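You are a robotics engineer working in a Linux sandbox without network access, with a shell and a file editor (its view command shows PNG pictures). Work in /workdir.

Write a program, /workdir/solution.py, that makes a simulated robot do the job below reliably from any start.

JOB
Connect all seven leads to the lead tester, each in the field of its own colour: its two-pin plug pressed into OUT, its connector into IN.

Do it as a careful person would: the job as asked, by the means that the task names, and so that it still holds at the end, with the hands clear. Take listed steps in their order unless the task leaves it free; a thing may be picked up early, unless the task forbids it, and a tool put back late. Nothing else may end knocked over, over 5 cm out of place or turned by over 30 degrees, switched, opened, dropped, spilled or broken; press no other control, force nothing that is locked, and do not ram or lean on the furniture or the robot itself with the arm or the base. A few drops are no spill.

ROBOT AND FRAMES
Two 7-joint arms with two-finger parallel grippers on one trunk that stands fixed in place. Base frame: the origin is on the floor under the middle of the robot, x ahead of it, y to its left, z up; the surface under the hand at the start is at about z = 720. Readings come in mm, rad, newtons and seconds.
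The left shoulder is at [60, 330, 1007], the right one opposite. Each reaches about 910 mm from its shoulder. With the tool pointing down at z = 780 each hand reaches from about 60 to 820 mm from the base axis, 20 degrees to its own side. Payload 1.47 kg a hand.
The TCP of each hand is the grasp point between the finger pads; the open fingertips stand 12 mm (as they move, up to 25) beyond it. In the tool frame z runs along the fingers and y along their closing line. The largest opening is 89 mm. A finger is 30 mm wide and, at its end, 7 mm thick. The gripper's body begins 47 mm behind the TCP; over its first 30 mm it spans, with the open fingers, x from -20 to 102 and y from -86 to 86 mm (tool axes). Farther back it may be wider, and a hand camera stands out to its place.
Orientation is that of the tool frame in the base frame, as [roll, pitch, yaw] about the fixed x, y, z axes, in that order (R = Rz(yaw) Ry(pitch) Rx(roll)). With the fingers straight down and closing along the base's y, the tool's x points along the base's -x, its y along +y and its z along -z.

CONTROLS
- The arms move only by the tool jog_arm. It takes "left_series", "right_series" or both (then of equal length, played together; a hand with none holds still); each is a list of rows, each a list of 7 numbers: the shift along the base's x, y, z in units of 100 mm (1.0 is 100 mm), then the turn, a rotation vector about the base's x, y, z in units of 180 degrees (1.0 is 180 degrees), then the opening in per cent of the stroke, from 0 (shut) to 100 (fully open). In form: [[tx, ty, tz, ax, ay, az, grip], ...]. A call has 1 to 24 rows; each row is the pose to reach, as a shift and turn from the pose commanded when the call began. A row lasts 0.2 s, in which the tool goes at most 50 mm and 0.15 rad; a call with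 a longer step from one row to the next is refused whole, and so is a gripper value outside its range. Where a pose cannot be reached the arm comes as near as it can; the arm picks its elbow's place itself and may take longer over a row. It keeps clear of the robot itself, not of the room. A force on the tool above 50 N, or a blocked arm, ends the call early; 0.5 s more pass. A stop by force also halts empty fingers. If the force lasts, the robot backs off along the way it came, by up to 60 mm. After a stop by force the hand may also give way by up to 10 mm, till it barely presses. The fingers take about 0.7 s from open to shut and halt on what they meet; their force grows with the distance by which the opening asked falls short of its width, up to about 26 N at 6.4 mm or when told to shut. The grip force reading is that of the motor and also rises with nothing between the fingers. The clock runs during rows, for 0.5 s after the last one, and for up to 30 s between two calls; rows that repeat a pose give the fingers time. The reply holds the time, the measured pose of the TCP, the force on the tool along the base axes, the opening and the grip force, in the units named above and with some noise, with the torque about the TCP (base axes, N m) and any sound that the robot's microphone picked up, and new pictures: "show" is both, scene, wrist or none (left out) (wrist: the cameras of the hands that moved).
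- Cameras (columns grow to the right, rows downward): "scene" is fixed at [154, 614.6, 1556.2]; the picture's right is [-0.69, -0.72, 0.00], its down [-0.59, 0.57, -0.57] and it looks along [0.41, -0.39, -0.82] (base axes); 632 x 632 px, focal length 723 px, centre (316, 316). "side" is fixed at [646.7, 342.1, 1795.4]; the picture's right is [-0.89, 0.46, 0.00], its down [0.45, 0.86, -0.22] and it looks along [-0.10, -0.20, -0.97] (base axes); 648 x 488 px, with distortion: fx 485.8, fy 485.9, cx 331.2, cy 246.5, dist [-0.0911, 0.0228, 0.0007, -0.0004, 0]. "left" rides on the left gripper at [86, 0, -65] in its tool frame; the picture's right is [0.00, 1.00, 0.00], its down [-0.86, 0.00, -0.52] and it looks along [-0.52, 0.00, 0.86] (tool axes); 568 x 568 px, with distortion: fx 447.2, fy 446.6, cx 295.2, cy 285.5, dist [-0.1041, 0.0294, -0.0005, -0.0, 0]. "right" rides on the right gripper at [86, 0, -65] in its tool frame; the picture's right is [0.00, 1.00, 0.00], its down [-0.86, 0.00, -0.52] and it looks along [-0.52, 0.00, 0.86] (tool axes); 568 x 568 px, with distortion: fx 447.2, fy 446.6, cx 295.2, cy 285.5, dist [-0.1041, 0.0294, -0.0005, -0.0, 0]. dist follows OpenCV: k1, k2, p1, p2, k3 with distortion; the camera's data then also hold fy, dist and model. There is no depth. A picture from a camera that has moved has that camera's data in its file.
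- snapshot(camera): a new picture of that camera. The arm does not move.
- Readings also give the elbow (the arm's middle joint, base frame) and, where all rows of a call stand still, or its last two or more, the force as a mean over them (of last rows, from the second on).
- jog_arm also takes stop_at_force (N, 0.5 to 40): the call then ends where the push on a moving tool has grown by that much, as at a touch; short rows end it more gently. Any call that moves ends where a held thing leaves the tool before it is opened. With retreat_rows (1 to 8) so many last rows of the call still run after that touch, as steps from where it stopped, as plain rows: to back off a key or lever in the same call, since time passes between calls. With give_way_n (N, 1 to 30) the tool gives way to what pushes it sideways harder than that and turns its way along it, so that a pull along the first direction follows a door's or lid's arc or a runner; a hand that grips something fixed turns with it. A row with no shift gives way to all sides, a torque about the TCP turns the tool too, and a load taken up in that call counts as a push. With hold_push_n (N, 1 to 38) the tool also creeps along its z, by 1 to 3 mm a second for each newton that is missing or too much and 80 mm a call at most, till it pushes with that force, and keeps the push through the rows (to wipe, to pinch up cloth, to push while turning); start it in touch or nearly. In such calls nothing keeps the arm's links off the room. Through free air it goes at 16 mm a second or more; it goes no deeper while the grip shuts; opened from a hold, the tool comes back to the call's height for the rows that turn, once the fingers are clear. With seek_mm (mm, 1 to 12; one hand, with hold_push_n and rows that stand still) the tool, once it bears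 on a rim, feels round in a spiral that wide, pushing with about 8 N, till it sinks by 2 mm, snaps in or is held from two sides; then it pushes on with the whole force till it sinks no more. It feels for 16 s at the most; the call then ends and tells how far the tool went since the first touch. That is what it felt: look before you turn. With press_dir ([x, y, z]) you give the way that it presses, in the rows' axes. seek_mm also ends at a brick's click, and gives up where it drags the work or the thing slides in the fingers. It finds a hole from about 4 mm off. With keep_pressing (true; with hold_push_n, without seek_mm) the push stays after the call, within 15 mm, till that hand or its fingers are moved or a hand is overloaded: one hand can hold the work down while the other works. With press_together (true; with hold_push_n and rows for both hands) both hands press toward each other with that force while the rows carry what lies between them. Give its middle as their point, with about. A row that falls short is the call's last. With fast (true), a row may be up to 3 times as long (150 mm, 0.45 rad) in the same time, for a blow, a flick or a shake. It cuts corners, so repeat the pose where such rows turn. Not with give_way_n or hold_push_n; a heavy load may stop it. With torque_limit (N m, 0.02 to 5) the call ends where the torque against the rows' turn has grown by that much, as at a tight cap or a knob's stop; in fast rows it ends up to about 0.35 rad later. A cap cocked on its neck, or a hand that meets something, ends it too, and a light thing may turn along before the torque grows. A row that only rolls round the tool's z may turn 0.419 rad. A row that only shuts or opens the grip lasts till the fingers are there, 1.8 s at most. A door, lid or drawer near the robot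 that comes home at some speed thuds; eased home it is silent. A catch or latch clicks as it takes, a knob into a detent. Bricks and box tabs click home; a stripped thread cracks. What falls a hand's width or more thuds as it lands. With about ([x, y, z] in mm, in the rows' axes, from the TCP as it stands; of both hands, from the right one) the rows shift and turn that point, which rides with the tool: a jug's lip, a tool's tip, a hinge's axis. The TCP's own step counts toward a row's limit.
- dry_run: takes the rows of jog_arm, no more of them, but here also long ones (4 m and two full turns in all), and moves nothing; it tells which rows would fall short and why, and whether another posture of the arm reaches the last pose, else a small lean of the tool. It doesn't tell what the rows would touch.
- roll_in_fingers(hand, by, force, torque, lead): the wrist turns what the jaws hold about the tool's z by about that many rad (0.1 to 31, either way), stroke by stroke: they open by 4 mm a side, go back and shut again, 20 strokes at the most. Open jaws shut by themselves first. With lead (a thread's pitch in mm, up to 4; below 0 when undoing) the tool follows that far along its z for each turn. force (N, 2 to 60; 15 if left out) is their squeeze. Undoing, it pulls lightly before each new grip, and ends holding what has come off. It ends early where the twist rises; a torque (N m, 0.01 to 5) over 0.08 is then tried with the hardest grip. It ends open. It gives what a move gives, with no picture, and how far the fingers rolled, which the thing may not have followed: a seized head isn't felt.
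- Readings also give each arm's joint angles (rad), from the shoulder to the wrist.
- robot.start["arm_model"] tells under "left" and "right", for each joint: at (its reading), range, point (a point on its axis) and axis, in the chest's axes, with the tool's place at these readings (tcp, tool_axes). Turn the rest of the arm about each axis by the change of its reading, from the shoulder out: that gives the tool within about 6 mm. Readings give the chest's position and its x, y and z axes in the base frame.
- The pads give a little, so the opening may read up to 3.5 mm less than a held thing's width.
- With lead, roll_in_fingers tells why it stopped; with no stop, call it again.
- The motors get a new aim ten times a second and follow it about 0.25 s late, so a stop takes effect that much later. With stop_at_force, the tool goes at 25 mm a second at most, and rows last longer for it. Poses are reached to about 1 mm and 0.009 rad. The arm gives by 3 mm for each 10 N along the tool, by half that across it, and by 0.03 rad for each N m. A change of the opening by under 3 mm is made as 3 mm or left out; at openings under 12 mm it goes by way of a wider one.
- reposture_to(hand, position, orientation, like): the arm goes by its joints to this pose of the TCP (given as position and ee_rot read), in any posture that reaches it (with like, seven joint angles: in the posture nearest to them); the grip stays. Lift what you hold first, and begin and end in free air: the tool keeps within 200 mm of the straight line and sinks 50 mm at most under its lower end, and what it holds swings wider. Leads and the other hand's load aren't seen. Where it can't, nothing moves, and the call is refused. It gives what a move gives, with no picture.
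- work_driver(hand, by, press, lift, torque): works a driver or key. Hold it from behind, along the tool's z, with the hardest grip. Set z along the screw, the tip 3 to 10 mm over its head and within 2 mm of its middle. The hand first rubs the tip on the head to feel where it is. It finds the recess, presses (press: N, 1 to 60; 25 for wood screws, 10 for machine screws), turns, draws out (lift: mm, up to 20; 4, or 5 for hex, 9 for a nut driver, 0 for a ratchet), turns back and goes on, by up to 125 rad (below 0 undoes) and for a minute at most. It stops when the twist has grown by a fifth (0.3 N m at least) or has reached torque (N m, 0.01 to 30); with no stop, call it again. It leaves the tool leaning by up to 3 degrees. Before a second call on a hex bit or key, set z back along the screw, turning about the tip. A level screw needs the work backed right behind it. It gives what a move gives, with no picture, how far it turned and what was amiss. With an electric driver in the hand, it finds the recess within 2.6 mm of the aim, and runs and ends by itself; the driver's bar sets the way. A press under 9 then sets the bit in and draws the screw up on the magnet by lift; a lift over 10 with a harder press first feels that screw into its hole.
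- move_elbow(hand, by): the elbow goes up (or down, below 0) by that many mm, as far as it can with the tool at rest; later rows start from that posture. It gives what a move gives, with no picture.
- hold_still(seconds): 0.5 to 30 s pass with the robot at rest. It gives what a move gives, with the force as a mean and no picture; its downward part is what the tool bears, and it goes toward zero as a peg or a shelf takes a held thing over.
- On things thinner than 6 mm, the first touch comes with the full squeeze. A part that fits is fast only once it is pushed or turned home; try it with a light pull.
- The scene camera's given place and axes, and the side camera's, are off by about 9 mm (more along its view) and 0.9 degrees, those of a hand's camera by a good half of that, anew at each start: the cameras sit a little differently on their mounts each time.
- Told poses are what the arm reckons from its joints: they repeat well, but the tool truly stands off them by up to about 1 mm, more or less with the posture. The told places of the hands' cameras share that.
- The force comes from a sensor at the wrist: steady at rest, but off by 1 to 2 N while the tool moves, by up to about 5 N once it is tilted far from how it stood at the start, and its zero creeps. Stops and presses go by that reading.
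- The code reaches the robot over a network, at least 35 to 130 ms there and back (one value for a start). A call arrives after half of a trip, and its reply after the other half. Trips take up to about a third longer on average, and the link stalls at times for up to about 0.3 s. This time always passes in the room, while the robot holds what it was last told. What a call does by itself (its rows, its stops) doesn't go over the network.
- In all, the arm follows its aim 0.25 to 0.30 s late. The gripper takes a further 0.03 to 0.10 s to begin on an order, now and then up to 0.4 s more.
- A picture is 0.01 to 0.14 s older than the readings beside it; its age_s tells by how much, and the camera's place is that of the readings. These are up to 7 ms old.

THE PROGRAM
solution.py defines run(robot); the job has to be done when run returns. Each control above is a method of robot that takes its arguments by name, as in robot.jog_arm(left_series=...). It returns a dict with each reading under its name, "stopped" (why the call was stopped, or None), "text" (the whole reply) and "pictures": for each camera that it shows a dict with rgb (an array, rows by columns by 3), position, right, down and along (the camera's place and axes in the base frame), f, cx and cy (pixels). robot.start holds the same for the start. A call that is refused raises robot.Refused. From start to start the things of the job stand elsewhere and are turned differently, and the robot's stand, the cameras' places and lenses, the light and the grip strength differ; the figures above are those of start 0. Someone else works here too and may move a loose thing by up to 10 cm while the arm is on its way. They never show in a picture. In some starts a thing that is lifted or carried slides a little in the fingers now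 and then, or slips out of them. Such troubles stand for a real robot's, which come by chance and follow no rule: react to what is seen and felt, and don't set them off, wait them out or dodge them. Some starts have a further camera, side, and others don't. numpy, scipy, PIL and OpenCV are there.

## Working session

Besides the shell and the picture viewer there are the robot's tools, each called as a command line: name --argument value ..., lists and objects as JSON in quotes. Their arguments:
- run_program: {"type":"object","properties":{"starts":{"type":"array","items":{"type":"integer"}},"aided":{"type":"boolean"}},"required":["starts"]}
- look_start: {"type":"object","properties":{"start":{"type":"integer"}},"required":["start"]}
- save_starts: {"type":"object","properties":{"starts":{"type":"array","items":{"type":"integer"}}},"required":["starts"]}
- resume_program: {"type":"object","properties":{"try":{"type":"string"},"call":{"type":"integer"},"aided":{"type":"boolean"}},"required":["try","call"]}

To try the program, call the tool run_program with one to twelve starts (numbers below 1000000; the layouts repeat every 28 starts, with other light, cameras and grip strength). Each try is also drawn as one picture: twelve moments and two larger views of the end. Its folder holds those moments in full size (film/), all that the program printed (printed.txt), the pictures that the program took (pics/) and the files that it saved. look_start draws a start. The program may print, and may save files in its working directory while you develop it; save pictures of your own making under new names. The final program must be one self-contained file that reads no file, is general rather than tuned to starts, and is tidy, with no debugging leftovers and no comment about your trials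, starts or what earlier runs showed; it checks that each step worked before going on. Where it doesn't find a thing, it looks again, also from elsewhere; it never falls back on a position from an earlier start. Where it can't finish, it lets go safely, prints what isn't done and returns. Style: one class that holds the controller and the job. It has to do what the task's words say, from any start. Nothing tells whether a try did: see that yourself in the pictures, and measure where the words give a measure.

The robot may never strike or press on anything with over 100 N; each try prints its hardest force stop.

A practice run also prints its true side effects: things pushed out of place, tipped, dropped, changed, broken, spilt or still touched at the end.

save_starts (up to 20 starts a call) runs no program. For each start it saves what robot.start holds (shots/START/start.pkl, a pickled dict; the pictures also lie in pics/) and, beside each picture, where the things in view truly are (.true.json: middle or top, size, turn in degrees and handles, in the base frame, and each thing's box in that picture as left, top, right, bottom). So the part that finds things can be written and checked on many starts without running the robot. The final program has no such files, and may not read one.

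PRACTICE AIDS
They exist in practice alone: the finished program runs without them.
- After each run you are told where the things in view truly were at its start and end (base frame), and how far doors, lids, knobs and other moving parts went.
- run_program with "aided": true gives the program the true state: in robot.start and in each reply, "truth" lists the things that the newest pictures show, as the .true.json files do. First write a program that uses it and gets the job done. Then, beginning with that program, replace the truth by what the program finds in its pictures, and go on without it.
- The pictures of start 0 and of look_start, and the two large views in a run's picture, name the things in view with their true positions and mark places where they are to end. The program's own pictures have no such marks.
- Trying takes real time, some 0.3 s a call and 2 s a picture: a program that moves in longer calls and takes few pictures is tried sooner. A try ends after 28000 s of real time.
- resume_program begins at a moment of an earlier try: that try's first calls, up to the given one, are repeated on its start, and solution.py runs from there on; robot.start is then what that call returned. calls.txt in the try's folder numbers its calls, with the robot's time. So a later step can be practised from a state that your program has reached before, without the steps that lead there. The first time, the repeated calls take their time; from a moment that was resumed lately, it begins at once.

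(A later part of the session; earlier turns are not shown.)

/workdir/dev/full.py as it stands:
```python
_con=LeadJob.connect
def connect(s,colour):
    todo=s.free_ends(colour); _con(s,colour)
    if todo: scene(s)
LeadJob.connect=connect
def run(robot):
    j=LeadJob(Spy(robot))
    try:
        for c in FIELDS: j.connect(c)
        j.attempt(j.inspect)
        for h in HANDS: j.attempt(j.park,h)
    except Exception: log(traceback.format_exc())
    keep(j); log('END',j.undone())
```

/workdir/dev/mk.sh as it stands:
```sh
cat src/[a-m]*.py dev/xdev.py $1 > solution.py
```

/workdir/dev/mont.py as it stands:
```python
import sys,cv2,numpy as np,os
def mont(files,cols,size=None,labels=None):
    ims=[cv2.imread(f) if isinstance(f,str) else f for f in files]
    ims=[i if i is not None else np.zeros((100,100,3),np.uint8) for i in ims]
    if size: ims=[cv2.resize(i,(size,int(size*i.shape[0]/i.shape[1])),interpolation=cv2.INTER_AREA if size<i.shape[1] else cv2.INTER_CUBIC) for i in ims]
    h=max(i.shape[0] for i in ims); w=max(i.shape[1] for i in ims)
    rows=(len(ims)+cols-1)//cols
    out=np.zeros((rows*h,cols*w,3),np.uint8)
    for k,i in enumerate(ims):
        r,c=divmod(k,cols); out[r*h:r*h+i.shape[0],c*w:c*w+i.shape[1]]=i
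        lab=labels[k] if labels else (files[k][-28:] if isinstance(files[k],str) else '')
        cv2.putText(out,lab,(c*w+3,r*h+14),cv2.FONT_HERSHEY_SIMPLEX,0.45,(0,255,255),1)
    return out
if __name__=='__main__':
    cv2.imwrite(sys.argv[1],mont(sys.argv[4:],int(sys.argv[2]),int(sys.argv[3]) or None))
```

```bash
cd /workdir; cat src/g_grips.py src/f_room.py src/d_parts.py src/a_hand.py; cat dev/sum.py dev/seg.sh dev/xdev.py
```

```text
# ---------------------------------------------------------------- grips and routes
# A grip is the tool's pose in the part's frame. The fingers slant in from the cord's end of a part, so that the hand
# clears the table where the part lies and the tester where it stands upright.

FINGER_FRONT = {'plug': 7.0, 'connector': 8.5}
SEATED = {'plug': 10.0, 'connector': 12.0}
HANGING = TABLE + 440
# Where the connector may wait while the plug goes in: beyond and beside OUT (mm). The first place is for the field at
# the right end alone, whose slack would otherwise fall on the leads that lie there.
WAITING_PLACES = ((90, 230), (-30, 230), (-90, 230), (-140, 200), (-190, 160), (-220, 100))
AIR_SLANTS = {'plug': (48, 55, 62), 'connector': (45, 36, 55, 30, 24, 65)}
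# The heading at which a hand has its camera toward the robot and a little toward the other hand.
INWARD = {'left': -2.85, 'right': 2.85}
# Kinds of grip, the best first. In degrees: the slant, the hand's place round the part (0: over its broad face),
# and the hand's turn about its own axis (0: the camera is on the tip's side).
SEATING_GRIPS = {'plug': [(60, 0, 0), (52, 0, 0), (47, 0, 0)],
                 'connector': [(45, 0, 0), (55, 0, 0), (36, 0, 0), (65, 0, 0), (28, 0, 0)]}
LIFTING_GRIPS = [(slant, round_part, spin) for round_part in (0, 90) for slant, spin in
                ((0, 0), (0, 180), (20, 0), (-20, 180), (40, 0), (20, 180), (-20, 0), (58, 0), (40, 180))]


def mate_of(end):
    return end[0], 'connector' if end[1] == 'plug' else 'plug'


def slanted_grip(slant, front, depth, gap):
    """Fingers at a slant to the part; they end at x = front, and their lowest corners lie at z = depth."""
    x, z = X * np.cos(slant) + Z * np.sin(slant), X * np.sin(slant) - Z * np.cos(slant)
    end = X * (front - 15 * x[0]) + Z * (depth + 15 * abs(x[2]))
    return pose(end - tip_length(gap) * z, np.c_[x, np.cross(z, x), z])


def rolled(part, degrees):
    return part @ pose(axes=turn(X * np.radians(degrees)))


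def spun(frame, degrees):
    return frame @ pose(axes=turn(Z * np.radians(degrees)))


def upright(tester, colour, kind, height):
    """The pose of a part that stands over its socket at a height, its upper face toward the robot."""
    return tester @ pose(socket_place(colour, kind) + Z * height, np.c_[-Z, -Y, -X])


def part_block(kind, part):
    return block(part, -30, TIP[kind], -WIDTH[kind] / 2, WIDTH[kind] / 2, -LYING[kind], LYING[kind])


def room_for_fingers(pick, width, obstacles):
    return min(clearance(hand_at(pick, gap), obstacles) for gap in (width, width + 14))


def way_in(pick, reach):
    """The pose from which the open fingers come down round a part."""
    return shifted(pick, unit(Z - pick[:3, 1] * pick[2, 1]) * reach)


def turning_route(places, first, last, long_way):
    """Poses through places, with the fingers down and the camera's heading going evenly from first to last."""
    change = (last - first + np.pi) % (2 * np.pi) - np.pi
    change -= long_way * np.sign(change) * 2 * np.pi
    places = even_points(np.array(places), 80)
    return [pose(place, facing(first + change * share)) for place, share in zip(places, np.linspace(0, 1, len(places)))]


def orbit(tool, pivot, angle, way):
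    """Poses of a tool that swings round the upright line through a pivot, while this shifts along a way."""
    return [pose(pivot + way * share, turn(Z * angle * share)) @ pose(-pivot) @ tool
            for share in np.linspace(0, 1, int(abs(angle) / 0.5) + 2)[1:]]


def unwound(hand, heading):
    """A heading as an angle within the stretch that the wrist can turn through in front of the robot."""
    return SIDE[hand] * ((SIDE[hand] * heading - 2.2) % (2 * np.pi) - 2 * np.pi + 2.2)


# ---------------------------------------------------------------- the room
# An obstacle is a block: (pose of its middle, half sizes).

def block(frame, x0, x1, y0, y1, z0, z1):
    low, high = np.array([(x0, y0, z0), (x1, y1, z1)], float)
    return frame @ pose((low + high) / 2), (high - low) / 2


def packed(blocks):
    return np.array([inverse(frame)[:3] for frame, _ in blocks]), np.array([half for _, half in blocks])


def clearance(balls, obstacles):
    """The least distance between balls and packed blocks; below 0 where they cut."""
    frames, halves = obstacles
    beyond = np.abs(frames[:, :, :3] @ balls[:, :3].T + frames[:, :, 3:]) - halves[..., None]
    return (np.sqrt((np.maximum(beyond, 0) ** 2).sum(1)) + np.minimum(beyond.max(1), 0) - balls[:, 3]).min()


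def walls(left):
    """The table, the wall on its left, the shelf over its far side and the robot's mast."""
    return [block(np.eye(4), *sides) for sides in (
        (-200, 1500, -1500, 1500, 0, TABLE), (-500, 1500, left, 1500, 0, 2500),
        (700, 1500, -1500, 1500, 1340, 2500), (-200, -20, -70, 70, 0, 1800))]


def map_table(views, tester, parts, step=5.0):
    """The table's near edge, its left edge, and blocks round the other things that stand on it."""
    plane = grid(100, 1150, -800, 900, step) + Z * TABLE
    bare, seen = np.zeros((2,) + plane.shape[:2], bool)
    for view in views:
        pixels = project(view['pose'], plane)
        shown = open_sight(view, pixels) & (sample(view['depth'], pixels) > 9000)
        bare |= shown & (sample(view['bare'].astype(np.uint8), pixels) > 0)
        seen |= shown
    _, pieces, stats, _ = cv2.connectedComponentsWithStats(cv2.erode(bare.astype(np.uint8), np.ones((3, 3))), connectivity=4)
    x, y = plane[pieces == 1 + np.argmax(stats[1:, 4])][:, :2].T
    near, far, left = np.percentile(x, 0.2), np.percentile(x, 99.8), np.percentile(y[x > 350], 99.7)
    rest = seen & ~bare & (plane[..., 0] > near + 20) & (plane[..., 0] < far - 20) & (plane[..., 1] < left - 20)
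    local = apply(inverse(tester), plane)
    rest &= (np.abs(local[..., 0] + 24) > 90) | (np.abs(local[..., 1]) > TESTER_END + 30)
    for part in parts:
        rest &= np.linalg.norm(plane - part[:3, 3], axis=-1) > 45
    rest = cv2.morphologyEx(rest.astype(np.uint8), cv2.MORPH_OPEN, np.ones((4, 4)))
    things = []
    for outline in cv2.findContours(rest, cv2.RETR_EXTERNAL, cv2.CHAIN_APPROX_SIMPLE)[0]:
        points = plane[outline[:, 0, 1], outline[:, 0, 0], :2].astype(np.float32)
        middle, sides, degrees = cv2.minAreaRect(points)
        a, b = np.array(sides) / 2 + 8
        things.append(block(flat_pose(*middle, TABLE, np.radians(degrees)), -a, a, -b, b, 0, min(20 + 1.4 * min(a, b), 220)))
    return near, left, things


# ---------------------------------------------------------------- the ends of a lead
# A part's frame: x toward its tip, y along its width. Each piece of it is a tube of sections
# (x, half width, half thickness) with a squareness, a sideways offset and a material.

PIN = [(9.5, 2, 2), (25.5, 2, 2), (27, 1, 1)]
BARREL = [(11.5, 4, 4), (26, 4, 4)]
CORD = ([(-42, 2.2, 2.2), (-27, 2.2, 2.2)], 2, 0, 'plastic')
PIECES = {
    'plug': [([(-27, 9.6, 7.5), (-23, 8.8, 7.5), (-18.5, 8.9, 7.5), (-11.5, 13.4, 7.5), (9.5, 14, 7.5)], 12, 0, 'plastic'),
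             (PIN, 2, -PIN_OFFSET, 'brass'), (PIN, 2, PIN_OFFSET, 'brass'), CORD],
    'connector': [([(-26, 3.3, 3.3), (-15, 4.6, 4.6), (-15, 9, 5.5), (-13, 10.5, 7), (10, 10.5, 7), (11.5, 9, 5.5)],
                   5, 0, 'plastic'), (BARREL, 2, -4, 'plastic'), (BARREL, 2, 4, 'plastic'), CORD]}
TIP = {'plug': 27.0, 'connector': 26.0}
WIDTH = {'plug': 28.0, 'connector': 21.0}
LYING = {'plug': 7.5, 'connector': 7.0}


def even_points(line, step):
    """A polyline resampled in even steps of at most step."""
    along = np.append(0, np.cumsum(np.linalg.norm(np.diff(line, axis=0), axis=1)))
    at = np.linspace(0, along[-1], max(int(np.ceil(along[-1] / step)), 4) + 1)
    return np.stack([np.interp(at, along, column) for column in np.transpose(line)], 1)


def tube(sections, squareness, offset, step):
    """Middles and outward area vectors of the facets of a closed tube."""
    sections = np.array([(sections[0][0], 0, 0), *sections, (sections[-1][0], 0, 0)], float)
    angle = np.linspace(0, 2 * np.pi, 97)
    ring = np.stack([np.cos(angle), np.sin(angle)], 1)
    size = sections[:, 1:].max(0)
    ring = even_points(size * ring / np.linalg.norm(ring, squareness, axis=1, keepdims=True), step) / size
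    profile = np.vstack([even_points(part, step)[k:] for k, part in ((0, sections[:2]), (1, sections[1:-1]),
                                                                     (1, sections[-2:]))])
    mesh = np.concatenate([np.repeat(profile[:, None, :1], len(ring), 1), profile[:, None, 1:] * ring], -1)
    a, b, c, d = mesh[:-1, :-1], mesh[:-1, 1:], mesh[1:, 1:], mesh[1:, :-1]
    return ((a + b + c + d) / 4 + Y * offset).reshape(-1, 3), np.cross(c - a, d - b).reshape(-1, 3) / 2


def part_skin(kind, step):
    """Facets of a part: middles, area vectors, and whether each is of brass."""
    tubes = [tube(sections, squareness, offset, step) for sections, squareness, offset, _ in PIECES[kind]]
    brass = [np.full(len(points), piece[3] == 'brass') for (points, _), piece in zip(tubes, PIECES[kind])]
    return np.vstack([t[0] for t in tubes]), np.vstack([t[1] for t in tubes]), np.concatenate(brass)


SKINS = {kind: (part_skin(kind, 4.5), part_skin(kind, 2.0)) for kind in PIECES}
BLOCKS = {kind: [tube(*piece[:3], 3.0)[0] for piece in pieces] for kind, pieces in PIECES.items()}


def part_blocks(kind, part):
    """The pieces of a part at a pose, each as a set of points in the base frame."""
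    return [apply(part, points) for points in BLOCKS[kind]]

# ---------------------------------------------------------------- the hand

def other(hand):
    return HANDS[1 - HANDS.index(hand)]


def tip_length(gap):
    """How far the fingertips stand beyond the TCP at an opening."""
    return 12.0 + np.sqrt(55.0 ** 2 - (gap / 2 - 9.0) ** 2) - 42.0


def box_corners(x0, x1, y0, y1, z0, z1):
    return np.array([(x, y, z) for x in (x0, x1) for y in (y0, y1) for z in (z0, z1)], float)


def finger_blocks(gap):
    """Convex blocks (tool frame) that hold the fingers and their links."""
    tip, half = tip_length(gap), gap / 2
    blocks = [box_corners(-15, 15, half, half + 7, tip - 45, tip),
              box_corners(-13, 13, half, half + 14, tip - 50, tip - 14),
              np.vstack([box_corners(-14, 14, half, half + 22, tip - 50, tip - 36),
                         box_corners(-14, 14, half, half + 42, tip - 66, tip - 56)])]
    return blocks + [block * (1, -1, 1) for block in blocks]


def box_edges(x0, x1, y0, y1, z0, z1, step):
    """Points along the edges of a box."""
    corners = box_corners(x0, x1, y0, y1, z0, z1)
    return np.unique(np.vstack([np.linspace(a, b, int(np.abs(a - b).max() / step) + 2)
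                                for a in corners for b in corners if (a < b).sum() == 1 and (a == b).sum() == 2]), axis=0)


@functools.lru_cache(None)
def hand_balls(gap):
    """Balls (x, y, z, radius; tool frame) that outline the hand at an opening, with a margin."""
    tip, half = tip_length(gap), gap / 2
    finger = [(box_edges(-15, 15, half, half + 7, tip - 14, tip, 11), 0),
              (box_edges(-13, 13, half, half + 14, tip - 36, tip - 14, 14), 1),
              (box_edges(-14, 14, half + 10, half + 22, tip - 48, tip - 36, 30), 2),
              (box_edges(-14, 14, 30, 53 + 0.75 * half + 4, tip - 72, tip - 58, 20), 3)]
    pieces = finger + [(points * (1, -1, 1), radius) for points, radius in finger] + [
        (box_edges(-20, 20, -52, 52, -75, -47, 22), 4), (box_edges(-38, 38, -45, 45, -185, -85, 35), 5),
        (box_edges(-55, -30, -25, 25, -118, -78, 26), 4), (box_edges(66, 108, -16, 16, -100, -60, 22), 6)]
    return np.vstack([np.c_[points, np.full(len(points), radius)] for points, radius in pieces])


def hand_at(tool, gap):
    balls = hand_balls(round(gap))
    return np.c_[apply(tool, balls[:, :3]), balls[:, 3]]


def lowest(balls):
    return (balls[:, 2] - balls[:, 3]).min()


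def facing(heading, lean=0.0):
    """Tool axes with the camera on the side of a heading and the fingers leaning that way."""
    return turn(Z * (heading - np.pi)) @ DOWN @ turn(Y * lean)


def looking_at(place, direction, reach, heading):
    """Tool pose whose camera sees a place along a direction, from reach mm away and clear of the fingers."""
    line = np.array([-np.sin(0.38), 0.0, np.cos(0.38)])
    axes = facing(heading)
    axis = np.cross(axes @ line, direction)
    axes = turn(unit(axis) * np.arcsin(np.linalg.norm(axis))) @ axes
    return pose(place - direction * reach - axes @ CAMERA, axes)
import sys,glob,re,os
for d in sorted(glob.glob(f'/workdir/runs/{sys.argv[1]}_start*'),key=lambda d:int(d.split('start')[1])):
    if not os.path.exists(d+'/log.txt'): print(d,'no log'); continue
    L=open(d+'/log.txt').read().split('\n'); out=[]; n=0; last=''; cur=''
    for l in L:
        m=re.match(r'\s+#(\d+) ',l)
        if m: n=int(m[1])
        m=re.search(r't=(\d+) real=\S+/(\d+)',l)
        if m: last=f'sim {m[1]} real {m[2]}'
        if l.startswith('>advance') and cur!=l: cur=l; out.append(f' | {l.split()[1]}@{n}')
        if l.startswith('>aim'): m=re.search(r'plan\((\w)\w+ (\w)\w+(~?)',l); out.append(' '+m[1].upper()+m[2]+m[3]+('t' if re.search('w=1[45]',l) else ''))
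        if l.startswith('>catch'): out.append(' ^')
        if l.startswith('>present'): out.append('p')
        if l.startswith('>locate'): out.append(' loc')
        if l.startswith('>put_down'): out.append(' down'+l.split()[1][0].upper())
        if l.startswith('>pull_out'): out.append(' PULL')
        if l.startswith('>sweep'): out.append(' sweep')
        if l.startswith('PRINT') and 'setback:' in l: out.append(f' [{n}:'+l.split('setback: ')[1].replace('stopped in row','row')[:60]+']')
        if 'first touch' in l and 'heard: snap' not in l: out.append(f' <nosnap {n}>')
        if 'heard: snap' in l: out.append('+')
        elif 'heard:' in l: out.append(f" <{n} {l.split('heard: ')[1][:12]}>")
        if l.startswith('>inspect'): out.append(' INSPECT')
        if l.startswith('Traceback'): out.append(' CRASH')
        if l.startswith('END'): out.append(' '+l)
    s=''.join(out); s=re.sub(r'( \[\d+:the hands cannot get at it\]){2,}',r'\1*',s)
    print(os.path.basename(d),last,n,'calls',s[:int(os.environ.get('W',1500))],'\n')
# seg.sh TRY_startN from to
awk -v a=$2 -v b=$3 '{ if (match($0,/^ +#[0-9]+ /)) { n=substr($0,RSTART,RLENGTH); gsub(/[^0-9]/,"",n) } if (n+0>=a && n+0<=b) print }' runs/$1/log.txt | sed -E 's/ real=[^ ]+//; s/^ +//' | grep -v "${X:-STATE}" | sed -E "${Q:-s/ q=\[[^]]*\]//}" | cut -c1-${W:-260}

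import time,pickle,builtins,traceback,os
_log=open('log.txt','w')
np.set_printoptions(precision=1,suppress=True,linewidth=250)
def log(*a): builtins.print(*a,file=_log,flush=True)
def P(T): return f"{T[:3,3]} x={np.round(T[:3,0]*100).astype(int)} z={np.round(T[:3,2]*100).astype(int)}"
def brief(a):
    if isinstance(a,np.ndarray) and a.shape==(4,4): return '<'+P(a)+'>'
    if isinstance(a,dict):
        if 'likeness' in a: return f"fit(like={a['likeness']:.2f} score={a['score']:.0f} {P(a['pose'])})"
        return 'view' if 'rgb' in a else a['hand']+str(a.get('end','')) if 'pick' not in a else 'plan('+a['hand']+' '+a['end'][1]+('' if a['seating'] else '~')+' pick '+P(a['pick'])+' grip '+P(a['grip'])+f" w={a['width']} cost={a['cost']:.1f}"+(' place '+str(a['place']) if 'place' in a else '')+')'
    if isinstance(a,(list,tuple)):
        if len(a) and isinstance(a[0],dict) and 'rgb' in a[0]: return f'{len(a)}views'
        if len(a) and isinstance(a[0],tuple) and len(a[0])==3 and isinstance(a[0][0],list): return 'legs'
        return '('+','.join(map(brief,a))+')'
    if isinstance(a,float): return f'{a:.2f}'
    if isinstance(a,np.ndarray) and a.size>20: return 'array'
    return str(a)
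class Spy:
    def __init__(s,robot,n=0): s.r=robot; s.n=n; s.start=robot.start; s.Refused=robot.Refused; s.truth={}; s.t0=time.time()
    def __getattr__(s,name):
        def call(**kw):
            t=time.time(); s.n+=1
            try: r=getattr(s.r,name)(**kw)
            except s.r.Refused as e: log(f'#{s.n} {name} REFUSED {e}'); raise
            if r.get('truth'): s.truth={x['name']:x for x in r['truth']}
            h=kw.get('hand') or ('left' if 'left_series' in kw else 'right' if 'right_series' in kw else None)
            if name=='hold_still' and kw['seconds']>2: log(f"    #{s.n} hold t={r['time_s']:.0f} real={time.time()-t:.1f}")
            if h and name!='dry_run':
                extra=[l for l in r['text'].split('\n') if not l.startswith(('left','right','chest','time_s'))]
                log(f"    #{s.n} {name[:3]} {h[0]} n={len(kw.get(h+'_series',[]))} t={r['time_s']:.0f} real={time.time()-t:.1f}/{time.time()-s.t0:.0f} p={r[h+'_position']} F={r[h+'_ft_force']} gap={r[h+'_finger_gap']} q={r[h+'_joint angles']}",*extra)
            return r
        return call
def traced(cls,*names):
    for name in names:
        def wrap(f,name=name):
            def g(s,*a,**k):
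                log(f'>{name}',*map(brief,a)); t=time.time()
                try: r=f(s,*a,**k)
                except Setback as e: log(f'<{name} SETBACK {e}'); raise
                if r is not None: log(f'<{name}',brief(r),f'[{time.time()-t:.1f}s]')
                return r
            return g
        if hasattr(cls,name): setattr(cls,name,wrap(getattr(cls,name)))
_look=LeadJob.look
def look(s,hand):
    v=_look(s,hand); n=s.robot.n
    pickle.dump({**{k:v[k] for k in ('rgb','outside','told','pose','hand','tool','gap')},'truth':list(s.robot.truth.values()),'tester':s.tester,'white':s.whites.get(hand)},open(f'v{n:03d}_{hand[0]}.pkl','wb'))
    c=getattr(s,'_colour',None)
    log(f'    #{n} look {hand}',*[f"{k}:{t['centre']} yaw {t['yaw']} tilt {t.get('tilt')}" for k in ('plug','connector') for t in [s.robot.truth.get(f'{c} lead {k}')] if t])
    return v
LeadJob.look=look
SKIP=('robot','now','chains','recent')
def keep(s): pickle.dump({k:v for k,v in vars(s).items() if k not in SKIP},open(f'state{s.robot.n:03d}.pkl','wb')); log(f'STATE {s.robot.n}')
_put=LeadJob.advance
def advance(s,colour):
    s._colour=colour; keep(s); return _put(s,colour)
LeadJob.advance=advance
_bf=best_fits
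def best_fits(*a):
    r=_bf(*a); log('      fits',len(a[0]),a[1],brief(r[:2])); return r
exec(open('/workdir/dev/trace.py').read())
def resumed(robot,d,n):
    j=LeadJob(Spy(robot,n)); vars(j).update(pickle.load(open(f'/workdir/runs/{d}/state{n:03d}.pkl','rb')))
    j.recent={}; j.chains={h:arm_chain(pickle.load(open(f"/workdir/shots/{int(d.split('start')[1])%28}/start.pkl",'rb')) if 'arm_model' not in robot.start else robot.start,h) for h in HANDS}
    return j
def stock(j):
    log('tester',P(j.tester),{h:brief(m) for h,m in j.mounts.items()})
    for e,p in j.loose.items(): log(e,P(p))
def print(*a): log('PRINT',*a); builtins.print(*a)
def scene(j,cam='scene'):
    r=j.robot.snapshot(camera=cam)['pictures'][cam]['rgb']; pickle.dump({'rgb':cv2.resize(r,(640,640))},open(f'v{j.robot.n:03d}_s.pkl','wb'))
```

```bash
cd /workdir; sh dev/mk.sh dev/full.py; python3 -c "import ast;ast.parse(open('solution.py').read())"; cat dev/vm.py
```

```text
import sys; sys.path.insert(0,'/workdir/dev')
import pickle,glob,os,cv2,numpy as np
from mont import mont
cols,size=int(sys.argv[1]),int(sys.argv[2]); fs=[];names=[]
for a in sys.argv[3:]:
    if ':' in a: t,s=a.split(':'); d=f'/workdir/runs/{t}_start{s}'; allf=sorted(glob.glob(d+'/v*.pkl'),key=lambda f:int(os.path.basename(f)[1:].split('_')[0])); num=[int(os.path.basename(f)[1:].split('_')[0]) for f in allf]; continue
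    if '-' in a: lo,hi=map(int,a.split('-')); sel=[f for f,n in zip(allf,num) if lo<=n<=hi]
    else: sel=[[f for f,n in zip(allf,num) if n<=int(a)][-1]]
    fs+=sel; names+=[s+':'+os.path.basename(f)[1:-4] for f in sel]
def im(f):
    a=pickle.load(open(f,'rb'))['rgb']; return (255*(a/255.)**0.8).astype(np.uint8)[...,::-1].copy()
cv2.imwrite('/workdir/view/a.png',mont([im(f) for f in fs],cols,size,names))
```

run_program --starts '[0,1,2,3]' --aided true

```text
start 0: the program ran to its end; ended at 2432 s after 1257 calls; force stops 1, the hardest at 50 N; side effects: none; picture: runs/025_start0/film.png
truly, at the start (base frame, mm): black lead middle [629.0, -224.0, 723.0]; black lead plug middle [604.0, -115.0, 727.0], turned 0.0 degrees; black lead connector middle [656.0, -117.0, 727.0], turned 0.0 degrees; red lead middle [720.0, 462.0, 723.0]; red lead plug middle [767.0, 360.0, 727.0], turned -142.0 degrees; red lead connector middle [806.0, 393.0, 727.0], turned -142.0 degrees; white lead middle [477.0, -208.0, 723.0]; white lead plug middle [449.0, -100.0, 727.0], turned 1.0 degrees; white lead connector middle [501.0, -101.0, 727.0], turned 1.0 degrees; blue lead middle [368.0, 503.0, 723.0]; blue lead plug middle [403.0, 397.0, 727.0], turned -148.0 degrees; blue lead connector middle [447.0, 426.0, 727.0], turned -148.0 degrees; brown lead middle [802.0, 78.0, 723.0]; brown lead plug middle [758.0, 181.0, 727.0], turned 10.0 degrees; brown lead connector middle [809.0, 188.0, 727.0], turned 10.0 degrees; green lead middle [695.0, 386.0, 723.0]
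truly, at the end (base frame, mm): black lead middle [413.0, 282.0, 738.0]; black lead plug middle [348.0, 166.0, 734.0], turned -80.0 degrees; black lead connector middle [368.0, 337.0, 733.0], turned -26.0 degrees; red lead middle [512.0, 214.0, 806.0]; red lead plug middle [557.0, 233.0, 785.0], turned 94.0 degrees; red lead connector middle [501.0, 230.0, 787.0], turned 94.0 degrees; white lead middle [428.0, 59.0, 731.0]; white lead plug middle [405.0, 28.0, 727.0], turned 137.0 degrees; white lead connector middle [360.0, 89.0, 727.0], turned 4.0 degrees; blue lead middle [534.0, 143.0, 804.0]; blue lead plug middle [564.0, 137.0, 785.0], turned 94.0 degrees; blue lead connector middle [508.0, 134.0, 788.0], turned 94.0 degrees; brown lead middle [528.0, -116.0, 728.0]; brown lead plug middle [524.0, -72.0, 733.0], turned 136.0 degrees; brown lead connector middle [490.0, -90.0, 730.0], turned -112.0 degrees; green lead middle [524.0, 22.0, 819.0]
brown setback: the tester is not where it was
brown setback: stopped in row 2 (left hand): the arm was blocked (arm near the other arm); the commanded pose is now the measured one
brown setback: stopped in row 10 (left hand): the arm was blocked (arm near the other arm); the commanded pose is now the measured one
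brown setback: the hands are in each other's way
right setback: the hands are in each other's way
white setback: its hanging end is not in sight
white setback: its hanging end is not in sight
white setback: its hanging end is not in sight
white setback: its hanging end is not in sight
black setback: the hands are in each other's way
right setback: the hands are in each other's way
black setback: the hands are in each other's way
left setback: the hands are in each other's way
black setback: it is not where it was
black setback: its hanging end cannot be got at

start 1: the program ran to its end; ended at 2104 s after 1057 calls; force stops 0; side effects: none; picture: runs/025_start1/film.png
truly, at the start (base frame, mm): black lead middle [721.0, -104.0, 723.0]; black lead plug middle [715.0, -4.0, 727.0], turned 5.0 degrees; black lead connector middle [767.0, -1.0, 727.0], turned 5.0 degrees; red lead middle [796.0, 397.0, 723.0]; red lead plug middle [804.0, 285.0, 727.0], turned -163.0 degrees; red lead connector middle [853.0, 302.0, 727.0], turned -163.0 degrees; white lead middle [460.0, -197.0, 723.0]; white lead plug middle [388.0, -112.0, 727.0], turned 27.0 degrees; white lead connector middle [436.0, -90.0, 727.0], turned 27.0 degrees; blue lead middle [562.0, 534.0, 723.0]; blue lead plug middle [496.0, 444.0, 727.0], turned 157.0 degrees; blue lead connector middle [545.0, 425.0, 727.0], turned 157.0 degrees; brown lead middle [715.0, 179.0, 723.0]; brown lead plug middle [676.0, 284.0, 727.0], turned 7.0 degrees; brown lead connector middle [728.0, 288.0, 727.0], turned 7.0 degrees; green lead middle [670.0, 510.0, 723.0]
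truly, at the end (base frame, mm): black lead middle [397.0, 160.0, 775.0]; black lead plug middle [399.0, 206.0, 727.0], turned -74.0 degrees; black lead connector middle [392.0, 20.0, 733.0], turned -158.0 degrees; red lead middle [450.0, -7.0, 732.0]; red lead plug middle [408.0, -63.0, 733.0], turned -155.0 degrees; red lead connector middle [403.0, 78.0, 731.0], turned -40.0 degrees; white lead middle [518.0, 250.0, 800.0]; white lead plug middle [543.0, 212.0, 785.0], turned -79.0 degrees; white lead connector middle [488.0, 202.0, 787.0], turned -80.0 degrees; blue lead middle [388.0, 148.0, 739.0]; blue lead plug middle [361.0, 44.0, 734.0], turned -159.0 degrees; blue lead connector middle [431.0, 267.0, 730.0], turned -153.0 degrees; brown lead middle [566.0, 75.0, 826.0]; brown lead plug middle [561.0, 118.0, 786.0], turned 101.0 degrees; brown lead connector middle [506.0, 107.0, 787.0], turned 100.0 degrees; green lead middle [540.0, 38.0, 803.0]
blue setback: its hanging end cannot be got at
blue setback: its hanging end cannot be got at
blue setback: it does not lie as it seemed to
blue setback: it does not lie as it seemed to
white setback: the hands cannot bring it to its field
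white setback: its hanging end cannot be got at
red setback: its hanging end is not in sight
red setback: it does not lie as it seemed to
red setback: its hanging end cannot be got at
red setback: it does not lie as it seemed to
black setback: its hanging end cannot be got at
right setback: stopped in row 8 (right hand): the force on the tool changed by as much as was asked; the commanded pose now lies on the row's line, as far along as the tool got
black setback: it does not lie as it seemed to
black setback: it is not where it was
black setback: it does not lie as it seemed to

start 2: the program ran to its end; ended at 1449 s after 742 calls; force stops 0; side effects: none; picture: runs/025_start2/film.png
truly, at the start (base frame, mm): black lead middle [632.0, -274.0, 724.0]; black lead plug middle [604.0, -165.0, 727.0], turned 0.0 degrees; black lead connector middle [659.0, -168.0, 728.0], turned 2.0 degrees; red lead middle [808.0, 397.0, 723.0]; red lead plug middle [766.0, 292.0, 727.0], turned 172.0 degrees; red lead connector middle [818.0, 287.0, 727.0], turned 172.0 degrees; white lead middle [551.0, -256.0, 723.0]; white lead plug middle [498.0, -158.0, 727.0], turned 15.0 degrees; white lead connector middle [549.0, -146.0, 727.0], turned 15.0 degrees; blue lead middle [557.0, 473.0, 723.0]; blue lead plug middle [496.0, 379.0, 727.0], turned 161.0 degrees; blue lead connector middle [546.0, 363.0, 727.0], turned 161.0 degrees; brown lead middle [789.0, 23.0, 723.0]; brown lead plug middle [745.0, 126.0, 727.0], turned 10.0 degrees; brown lead connector middle [797.0, 133.0, 727.0], turned 10.0 degrees; green lead middle [676.0, 407.0, 723.0]
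truly, at the end (base frame, mm): black lead middle [351.0, 98.0, 734.0]; black lead plug middle [368.0, -2.0, 744.0], turned 176.0 degrees; black lead connector middle [371.0, -5.0, 760.0], turned -159.0 degrees; red lead middle [447.0, -65.0, 769.0]; red lead plug middle [378.0, -158.0, 732.0], turned -63.0 degrees; red lead connector middle [346.0, 16.0, 728.0], turned -116.0 degrees; white lead middle [370.0, -108.0, 723.0]; white lead plug middle [233.0, -178.0, 727.0], turned 108.0 degrees; white lead connector middle [373.0, 43.0, 727.0], turned 5.0 degrees; blue lead middle [496.0, 84.0, 815.0]; blue lead plug middle [554.0, 86.0, 785.0], turned 88.0 degrees; blue lead connector middle [498.0, 88.0, 787.0], turned 89.0 degrees; brown lead middle [546.0, -2.0, 828.0]; brown lead plug middle [553.0, 38.0, 785.0], turned 88.0 degrees; brown lead connector middle [497.0, 40.0, 787.0], turned 87.0 degrees; green lead middle [516.0, -32.0, 810.0]
white setback: its hanging end is not in sight
white setback: it is not where it was
white setback: it is not where it was
white setback: it is not where it was
red setback: it does not lie as it seemed to
red setback: it does not lie as it seemed to
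red setback: stopped in row 1 (right hand): the force on the tool changed by as much as was asked; the commanded pose now lies on the row's line, as far along as the tool got
red setback: stopped in row 1 (left hand): the force on the tool changed by as much as was asked; the commanded pose now lies on the row's line, as far along as the tool got
black setback: it is not where it was
black setback: its hanging end is not in sight
black setback: it is not in sight
black setback: it is not in sight

start 3: the program ran to its end; ended at 1890 s after 966 calls; force stops 0; side effects: none; picture: runs/025_start3/film.png
truly, at the start (base frame, mm): black lead middle [680.0, -324.0, 723.0]; black lead plug middle [654.0, -215.0, 727.0], turned 0.0 degrees; black lead connector middle [706.0, -217.0, 727.0], turned 0.0 degrees; red lead middle [878.0, 385.0, 723.0]; red lead plug middle [830.0, 283.0, 727.0], turned 168.0 degrees; red lead connector middle [881.0, 274.0, 727.0], turned 168.0 degrees; white lead middle [488.0, -241.0, 723.0]; white lead plug middle [493.0, -129.0, 727.0], turned -16.0 degrees; white lead connector middle [543.0, -146.0, 727.0], turned -16.0 degrees; blue lead middle [530.0, 419.0, 723.0]; blue lead plug middle [502.0, 311.0, 727.0], turned 178.0 degrees; blue lead connector middle [554.0, 312.0, 727.0], turned 178.0 degrees; brown lead middle [750.0, 73.0, 723.0]; brown lead plug middle [753.0, 185.0, 727.0], turned -15.0 degrees; brown lead connector middle [803.0, 170.0, 727.0], turned -15.0 degrees; green lead middle [736.0, 374.0, 723.0]
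truly, at the end (base frame, mm): black lead middle [304.0, 51.0, 726.0]; black lead plug middle [337.0, 176.0, 732.0], turned 17.0 degrees; black lead connector middle [385.0, 26.0, 732.0], turned -179.0 degrees; red lead middle [656.0, 185.0, 819.0]; red lead plug middle [667.0, 132.0, 785.0], turned -90.0 degrees; red lead connector middle [611.0, 133.0, 787.0], turned 89.0 degrees; white lead middle [433.0, -56.0, 733.0]; white lead plug middle [320.0, -157.0, 727.0], turned 116.0 degrees; white lead connector middle [390.0, 90.0, 733.0], turned 29.0 degrees; blue lead middle [434.0, 102.0, 735.0]; blue lead plug middle [532.0, 107.0, 727.0], turned -2.0 degrees; blue lead connector middle [416.0, 142.0, 735.0], turned -142.0 degrees; brown lead middle [374.0, -19.0, 725.0]; brown lead plug middle [508.0, -55.0, 728.0], turned 92.0 degrees; brown lead connector middle [417.0, 104.0, 730.0], turned 130.0 degrees; green lead middle [620.0, -83.0, 805.0]
grey setback: its hanging end cannot be got at
grey setback: it is not where it was
grey setback: it is not where it was
grey setback: it is not where it was
brown setback: it is not where it was
brown setback: it is not where it was
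brown setback: it is not where it was
brown setback: it is not where it was
blue setback: the hands are in each other's way
left setback: the hands are in each other's way
blue setback: the fingers have not got it
blue setback: the fingers have not got it
blue setback: it is not where it was
white setback: it is not where it was
white setback: it is not where it was
white setback: the fingers have not got it
white setback: stopped in row 1 (left hand): the force on the tool changed by as much as was asked; the commanded pose now lies on the row's line, as far along as the tool got
black setback: its hanging end cannot be got at
black setback: it does not lie as it seemed to
black setback: it is not where it was
black setback: it is not where it was
```

```bash
cd /workdir; W=2500 python3 dev/sum.py 025
```

```text
025_start0 sim 2432 real 1991 1257 calls  | grey@39 Rp~ Lp ^++ | green@110 Lp ^p++ | brown@174 Lp~ loc Rc ^ [241:the tester is not where it was] downR downL Lp ^ [318:row 2 (left hand): the arm was blocked (arm near the other a] downL Lp ^ [352:row 10 (left hand): the arm was blocked (arm near the other ] downL Rc ^ [406:the hands are in each other's way] downR [406:the hands are in each other's way] downL | blue@421 Lp ^p+ downR Rc+ | white@506 Rp~ Lp ^ <nosnap 560> <nosnap 561> sweep <nosnap 568> <nosnap 569> <nosnap 572> <nosnap 573> downL ^p [665:its hanging end is not in sight] downR Rc ^p [742:its hanging end is not in sight] downR Rc ^p [831:its hanging end is not in sight] downR Rc ^p [905:its hanging end is not in sight] downR | red@918 Lp ^p++ | black@978 Rc ^ <nosnap 1021> sweep <nosnap 1028> <nosnap 1031> downL [1033:the hands are in each other's way] downR [1033:the hands are in each other's way] downL <1046 thud stops s> loc Lc~t Lp ^p downR [1111:the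 hands are in each other's way] downL [1111:the hands are in each other's way] <1113 thud stops s> downR Lp~t [1131:it is not where it was] loc Lp~t loc Lp~ Lp ^ppp [1230:its hanging end cannot be got at] downL INSPECT END [('brown', 'plug'), ('brown', 'connector'), ('white', 'plug'), ('white', 'connector'), ('black', 'plug'), ('black', 'connector')] 

025_start1 sim 2104 real 1743 1057 calls  | grey@39 Rp~ Lp ^++ | green@105 Lp ^p++ | brown@166 Lp ^++ | blue@218 Lp ^p+ downR PULL <295 pop> ^ppp [330:its hanging end cannot be got at] downL Lp ^ppp [386:its hanging end cannot be got at] downL loc Lp~t [423:it does not lie as it seemed to] loc Lp~t [447:it does not lie as it seemed to] | white@447 Rc ^ [483:the hands cannot bring it to its field] downR downL Lp ^ppp [556:its hanging end cannot be got at] downL Rp~ Rc~ Rc ^++ | red@655 Lp ^p <nosnap 706> sweep <nosnap 713> <nosnap 716> downL ^p [784:its hanging end is not in sight] downR Rc [805:it does not lie as it seemed to] Lp ^ppp [847:its hanging end cannot be got at] downL Rc [869:it does not lie as it seemed to] | black@869 Rp ^ppp [914:its hanging end cannot be got at] downR [918:row 8 (right hand): the force on the tool changed by as much] loc Lp~t loc Lc~ loc Lp~t [1009:it does not lie as it seemed to] loc Lp~t [1025:it is not where it was] loc Lp~t [1045:it does not lie as it seemed to] INSPECT END [('blue', 'plug'), ('blue', 'connector'), ('red', 'plug'), ('red', 'connector'), ('black', 'plug'), ('black', 'connector')] 

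025_start2 sim 1448 real 1111 742 calls  | grey@40 Rc ^++ | green@98 Lp ^p++ | brown@159 Lp~ Lp ^+ <nosnap 226> <nosnap 227> sweep+ | blue@238 Lp ^p+ <nosnap 294> <nosnap 295> sweep+ | white@306 Rc ^ [354:its hanging end is not in sight] downR loc Lp~t [384:it is not where it was] loc Lp~t [407:it is not where it was] loc Lp~t [430:it is not where it was] | red@430 Lp~ loc Lp~t [464:it does not lie as it seemed to] Lp~t [472:it does not lie as it seemed to] loc Lc~ loc Rp~t [517:row 1 (right hand): the force on the tool changed by as much] loc Lp~t [544:row 1 (left hand): the force on the tool changed by as much ] | black@548 Rc [553:it is not where it was] loc Rp ^ [604:its hanging end is not in sight] downR loc [674:it is not in sight] loc [727:it is not in sight] INSPECT END [('white', 'plug'), ('white', 'connector'), ('red', 'plug'), ('red', 'connector'), ('black', 'plug'), ('black', 'connector')] 

025_start3 sim 1890 real 1442 966 calls  | grey@37 Rp~ Lp ^p downR ^ppp [145:its hanging end cannot be got at] downL loc Lp~t loc Lp~t loc Lp~t Rc~ [237:it is not where it was] loc Rc~ [249:it is not where it was] loc Rc~ [261:it is not where it was] | green@261 Lp ^p++ | brown@325 Lc~ <342 thud> loc Lc~t <371 thud> loc Lp~t [390:it is not where it was] loc Lp~t [408:it is not where it was] loc Lp~t [426:it is not where it was] loc Lp~t [446:it is not where it was] | blue@446 Lp ^p downR ^p [524:the hands are in each other's way] downL [524:the hands are in each other's way] <526 thud> downR Lp~ [547:the fingers have not got it] loc Lp~ [566:the fingers have not got it] loc Lc~ [585:it is not where it was] | white@585 Rc [590:it is not where it was] loc Rc~t [600:it is not where it was] loc Rp~ [613:the fingers have not got it] loc Rc~ loc Lp~t [659:row 1 (left hand): the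 force on the tool changed by as much ] | red@663 Lp~ loc Rc ^ downL <729 thud> ^p++ | black@786 Rc ^ <nosnap 824> <nosnap 825> sweep <nosnap 832> <nosnap 833> <nosnap 836> <nosnap 837> downL <846 thud> ^ppp [890:its hanging end cannot be got at] downR loc Lp~t [924:it does not lie as it seemed to] Rc [929:it is not where it was] loc Rp~t [953:it is not where it was] INSPECT END [('grey', 'plug'), ('grey', 'connector'), ('brown', 'plug'), ('brown', 'connector'), ('blue', 'plug'), ('blue', 'connector'), ('white', 'plug'), ('white', 'connector'), ('black', 'plug'), ('black', 'connector')] 
```

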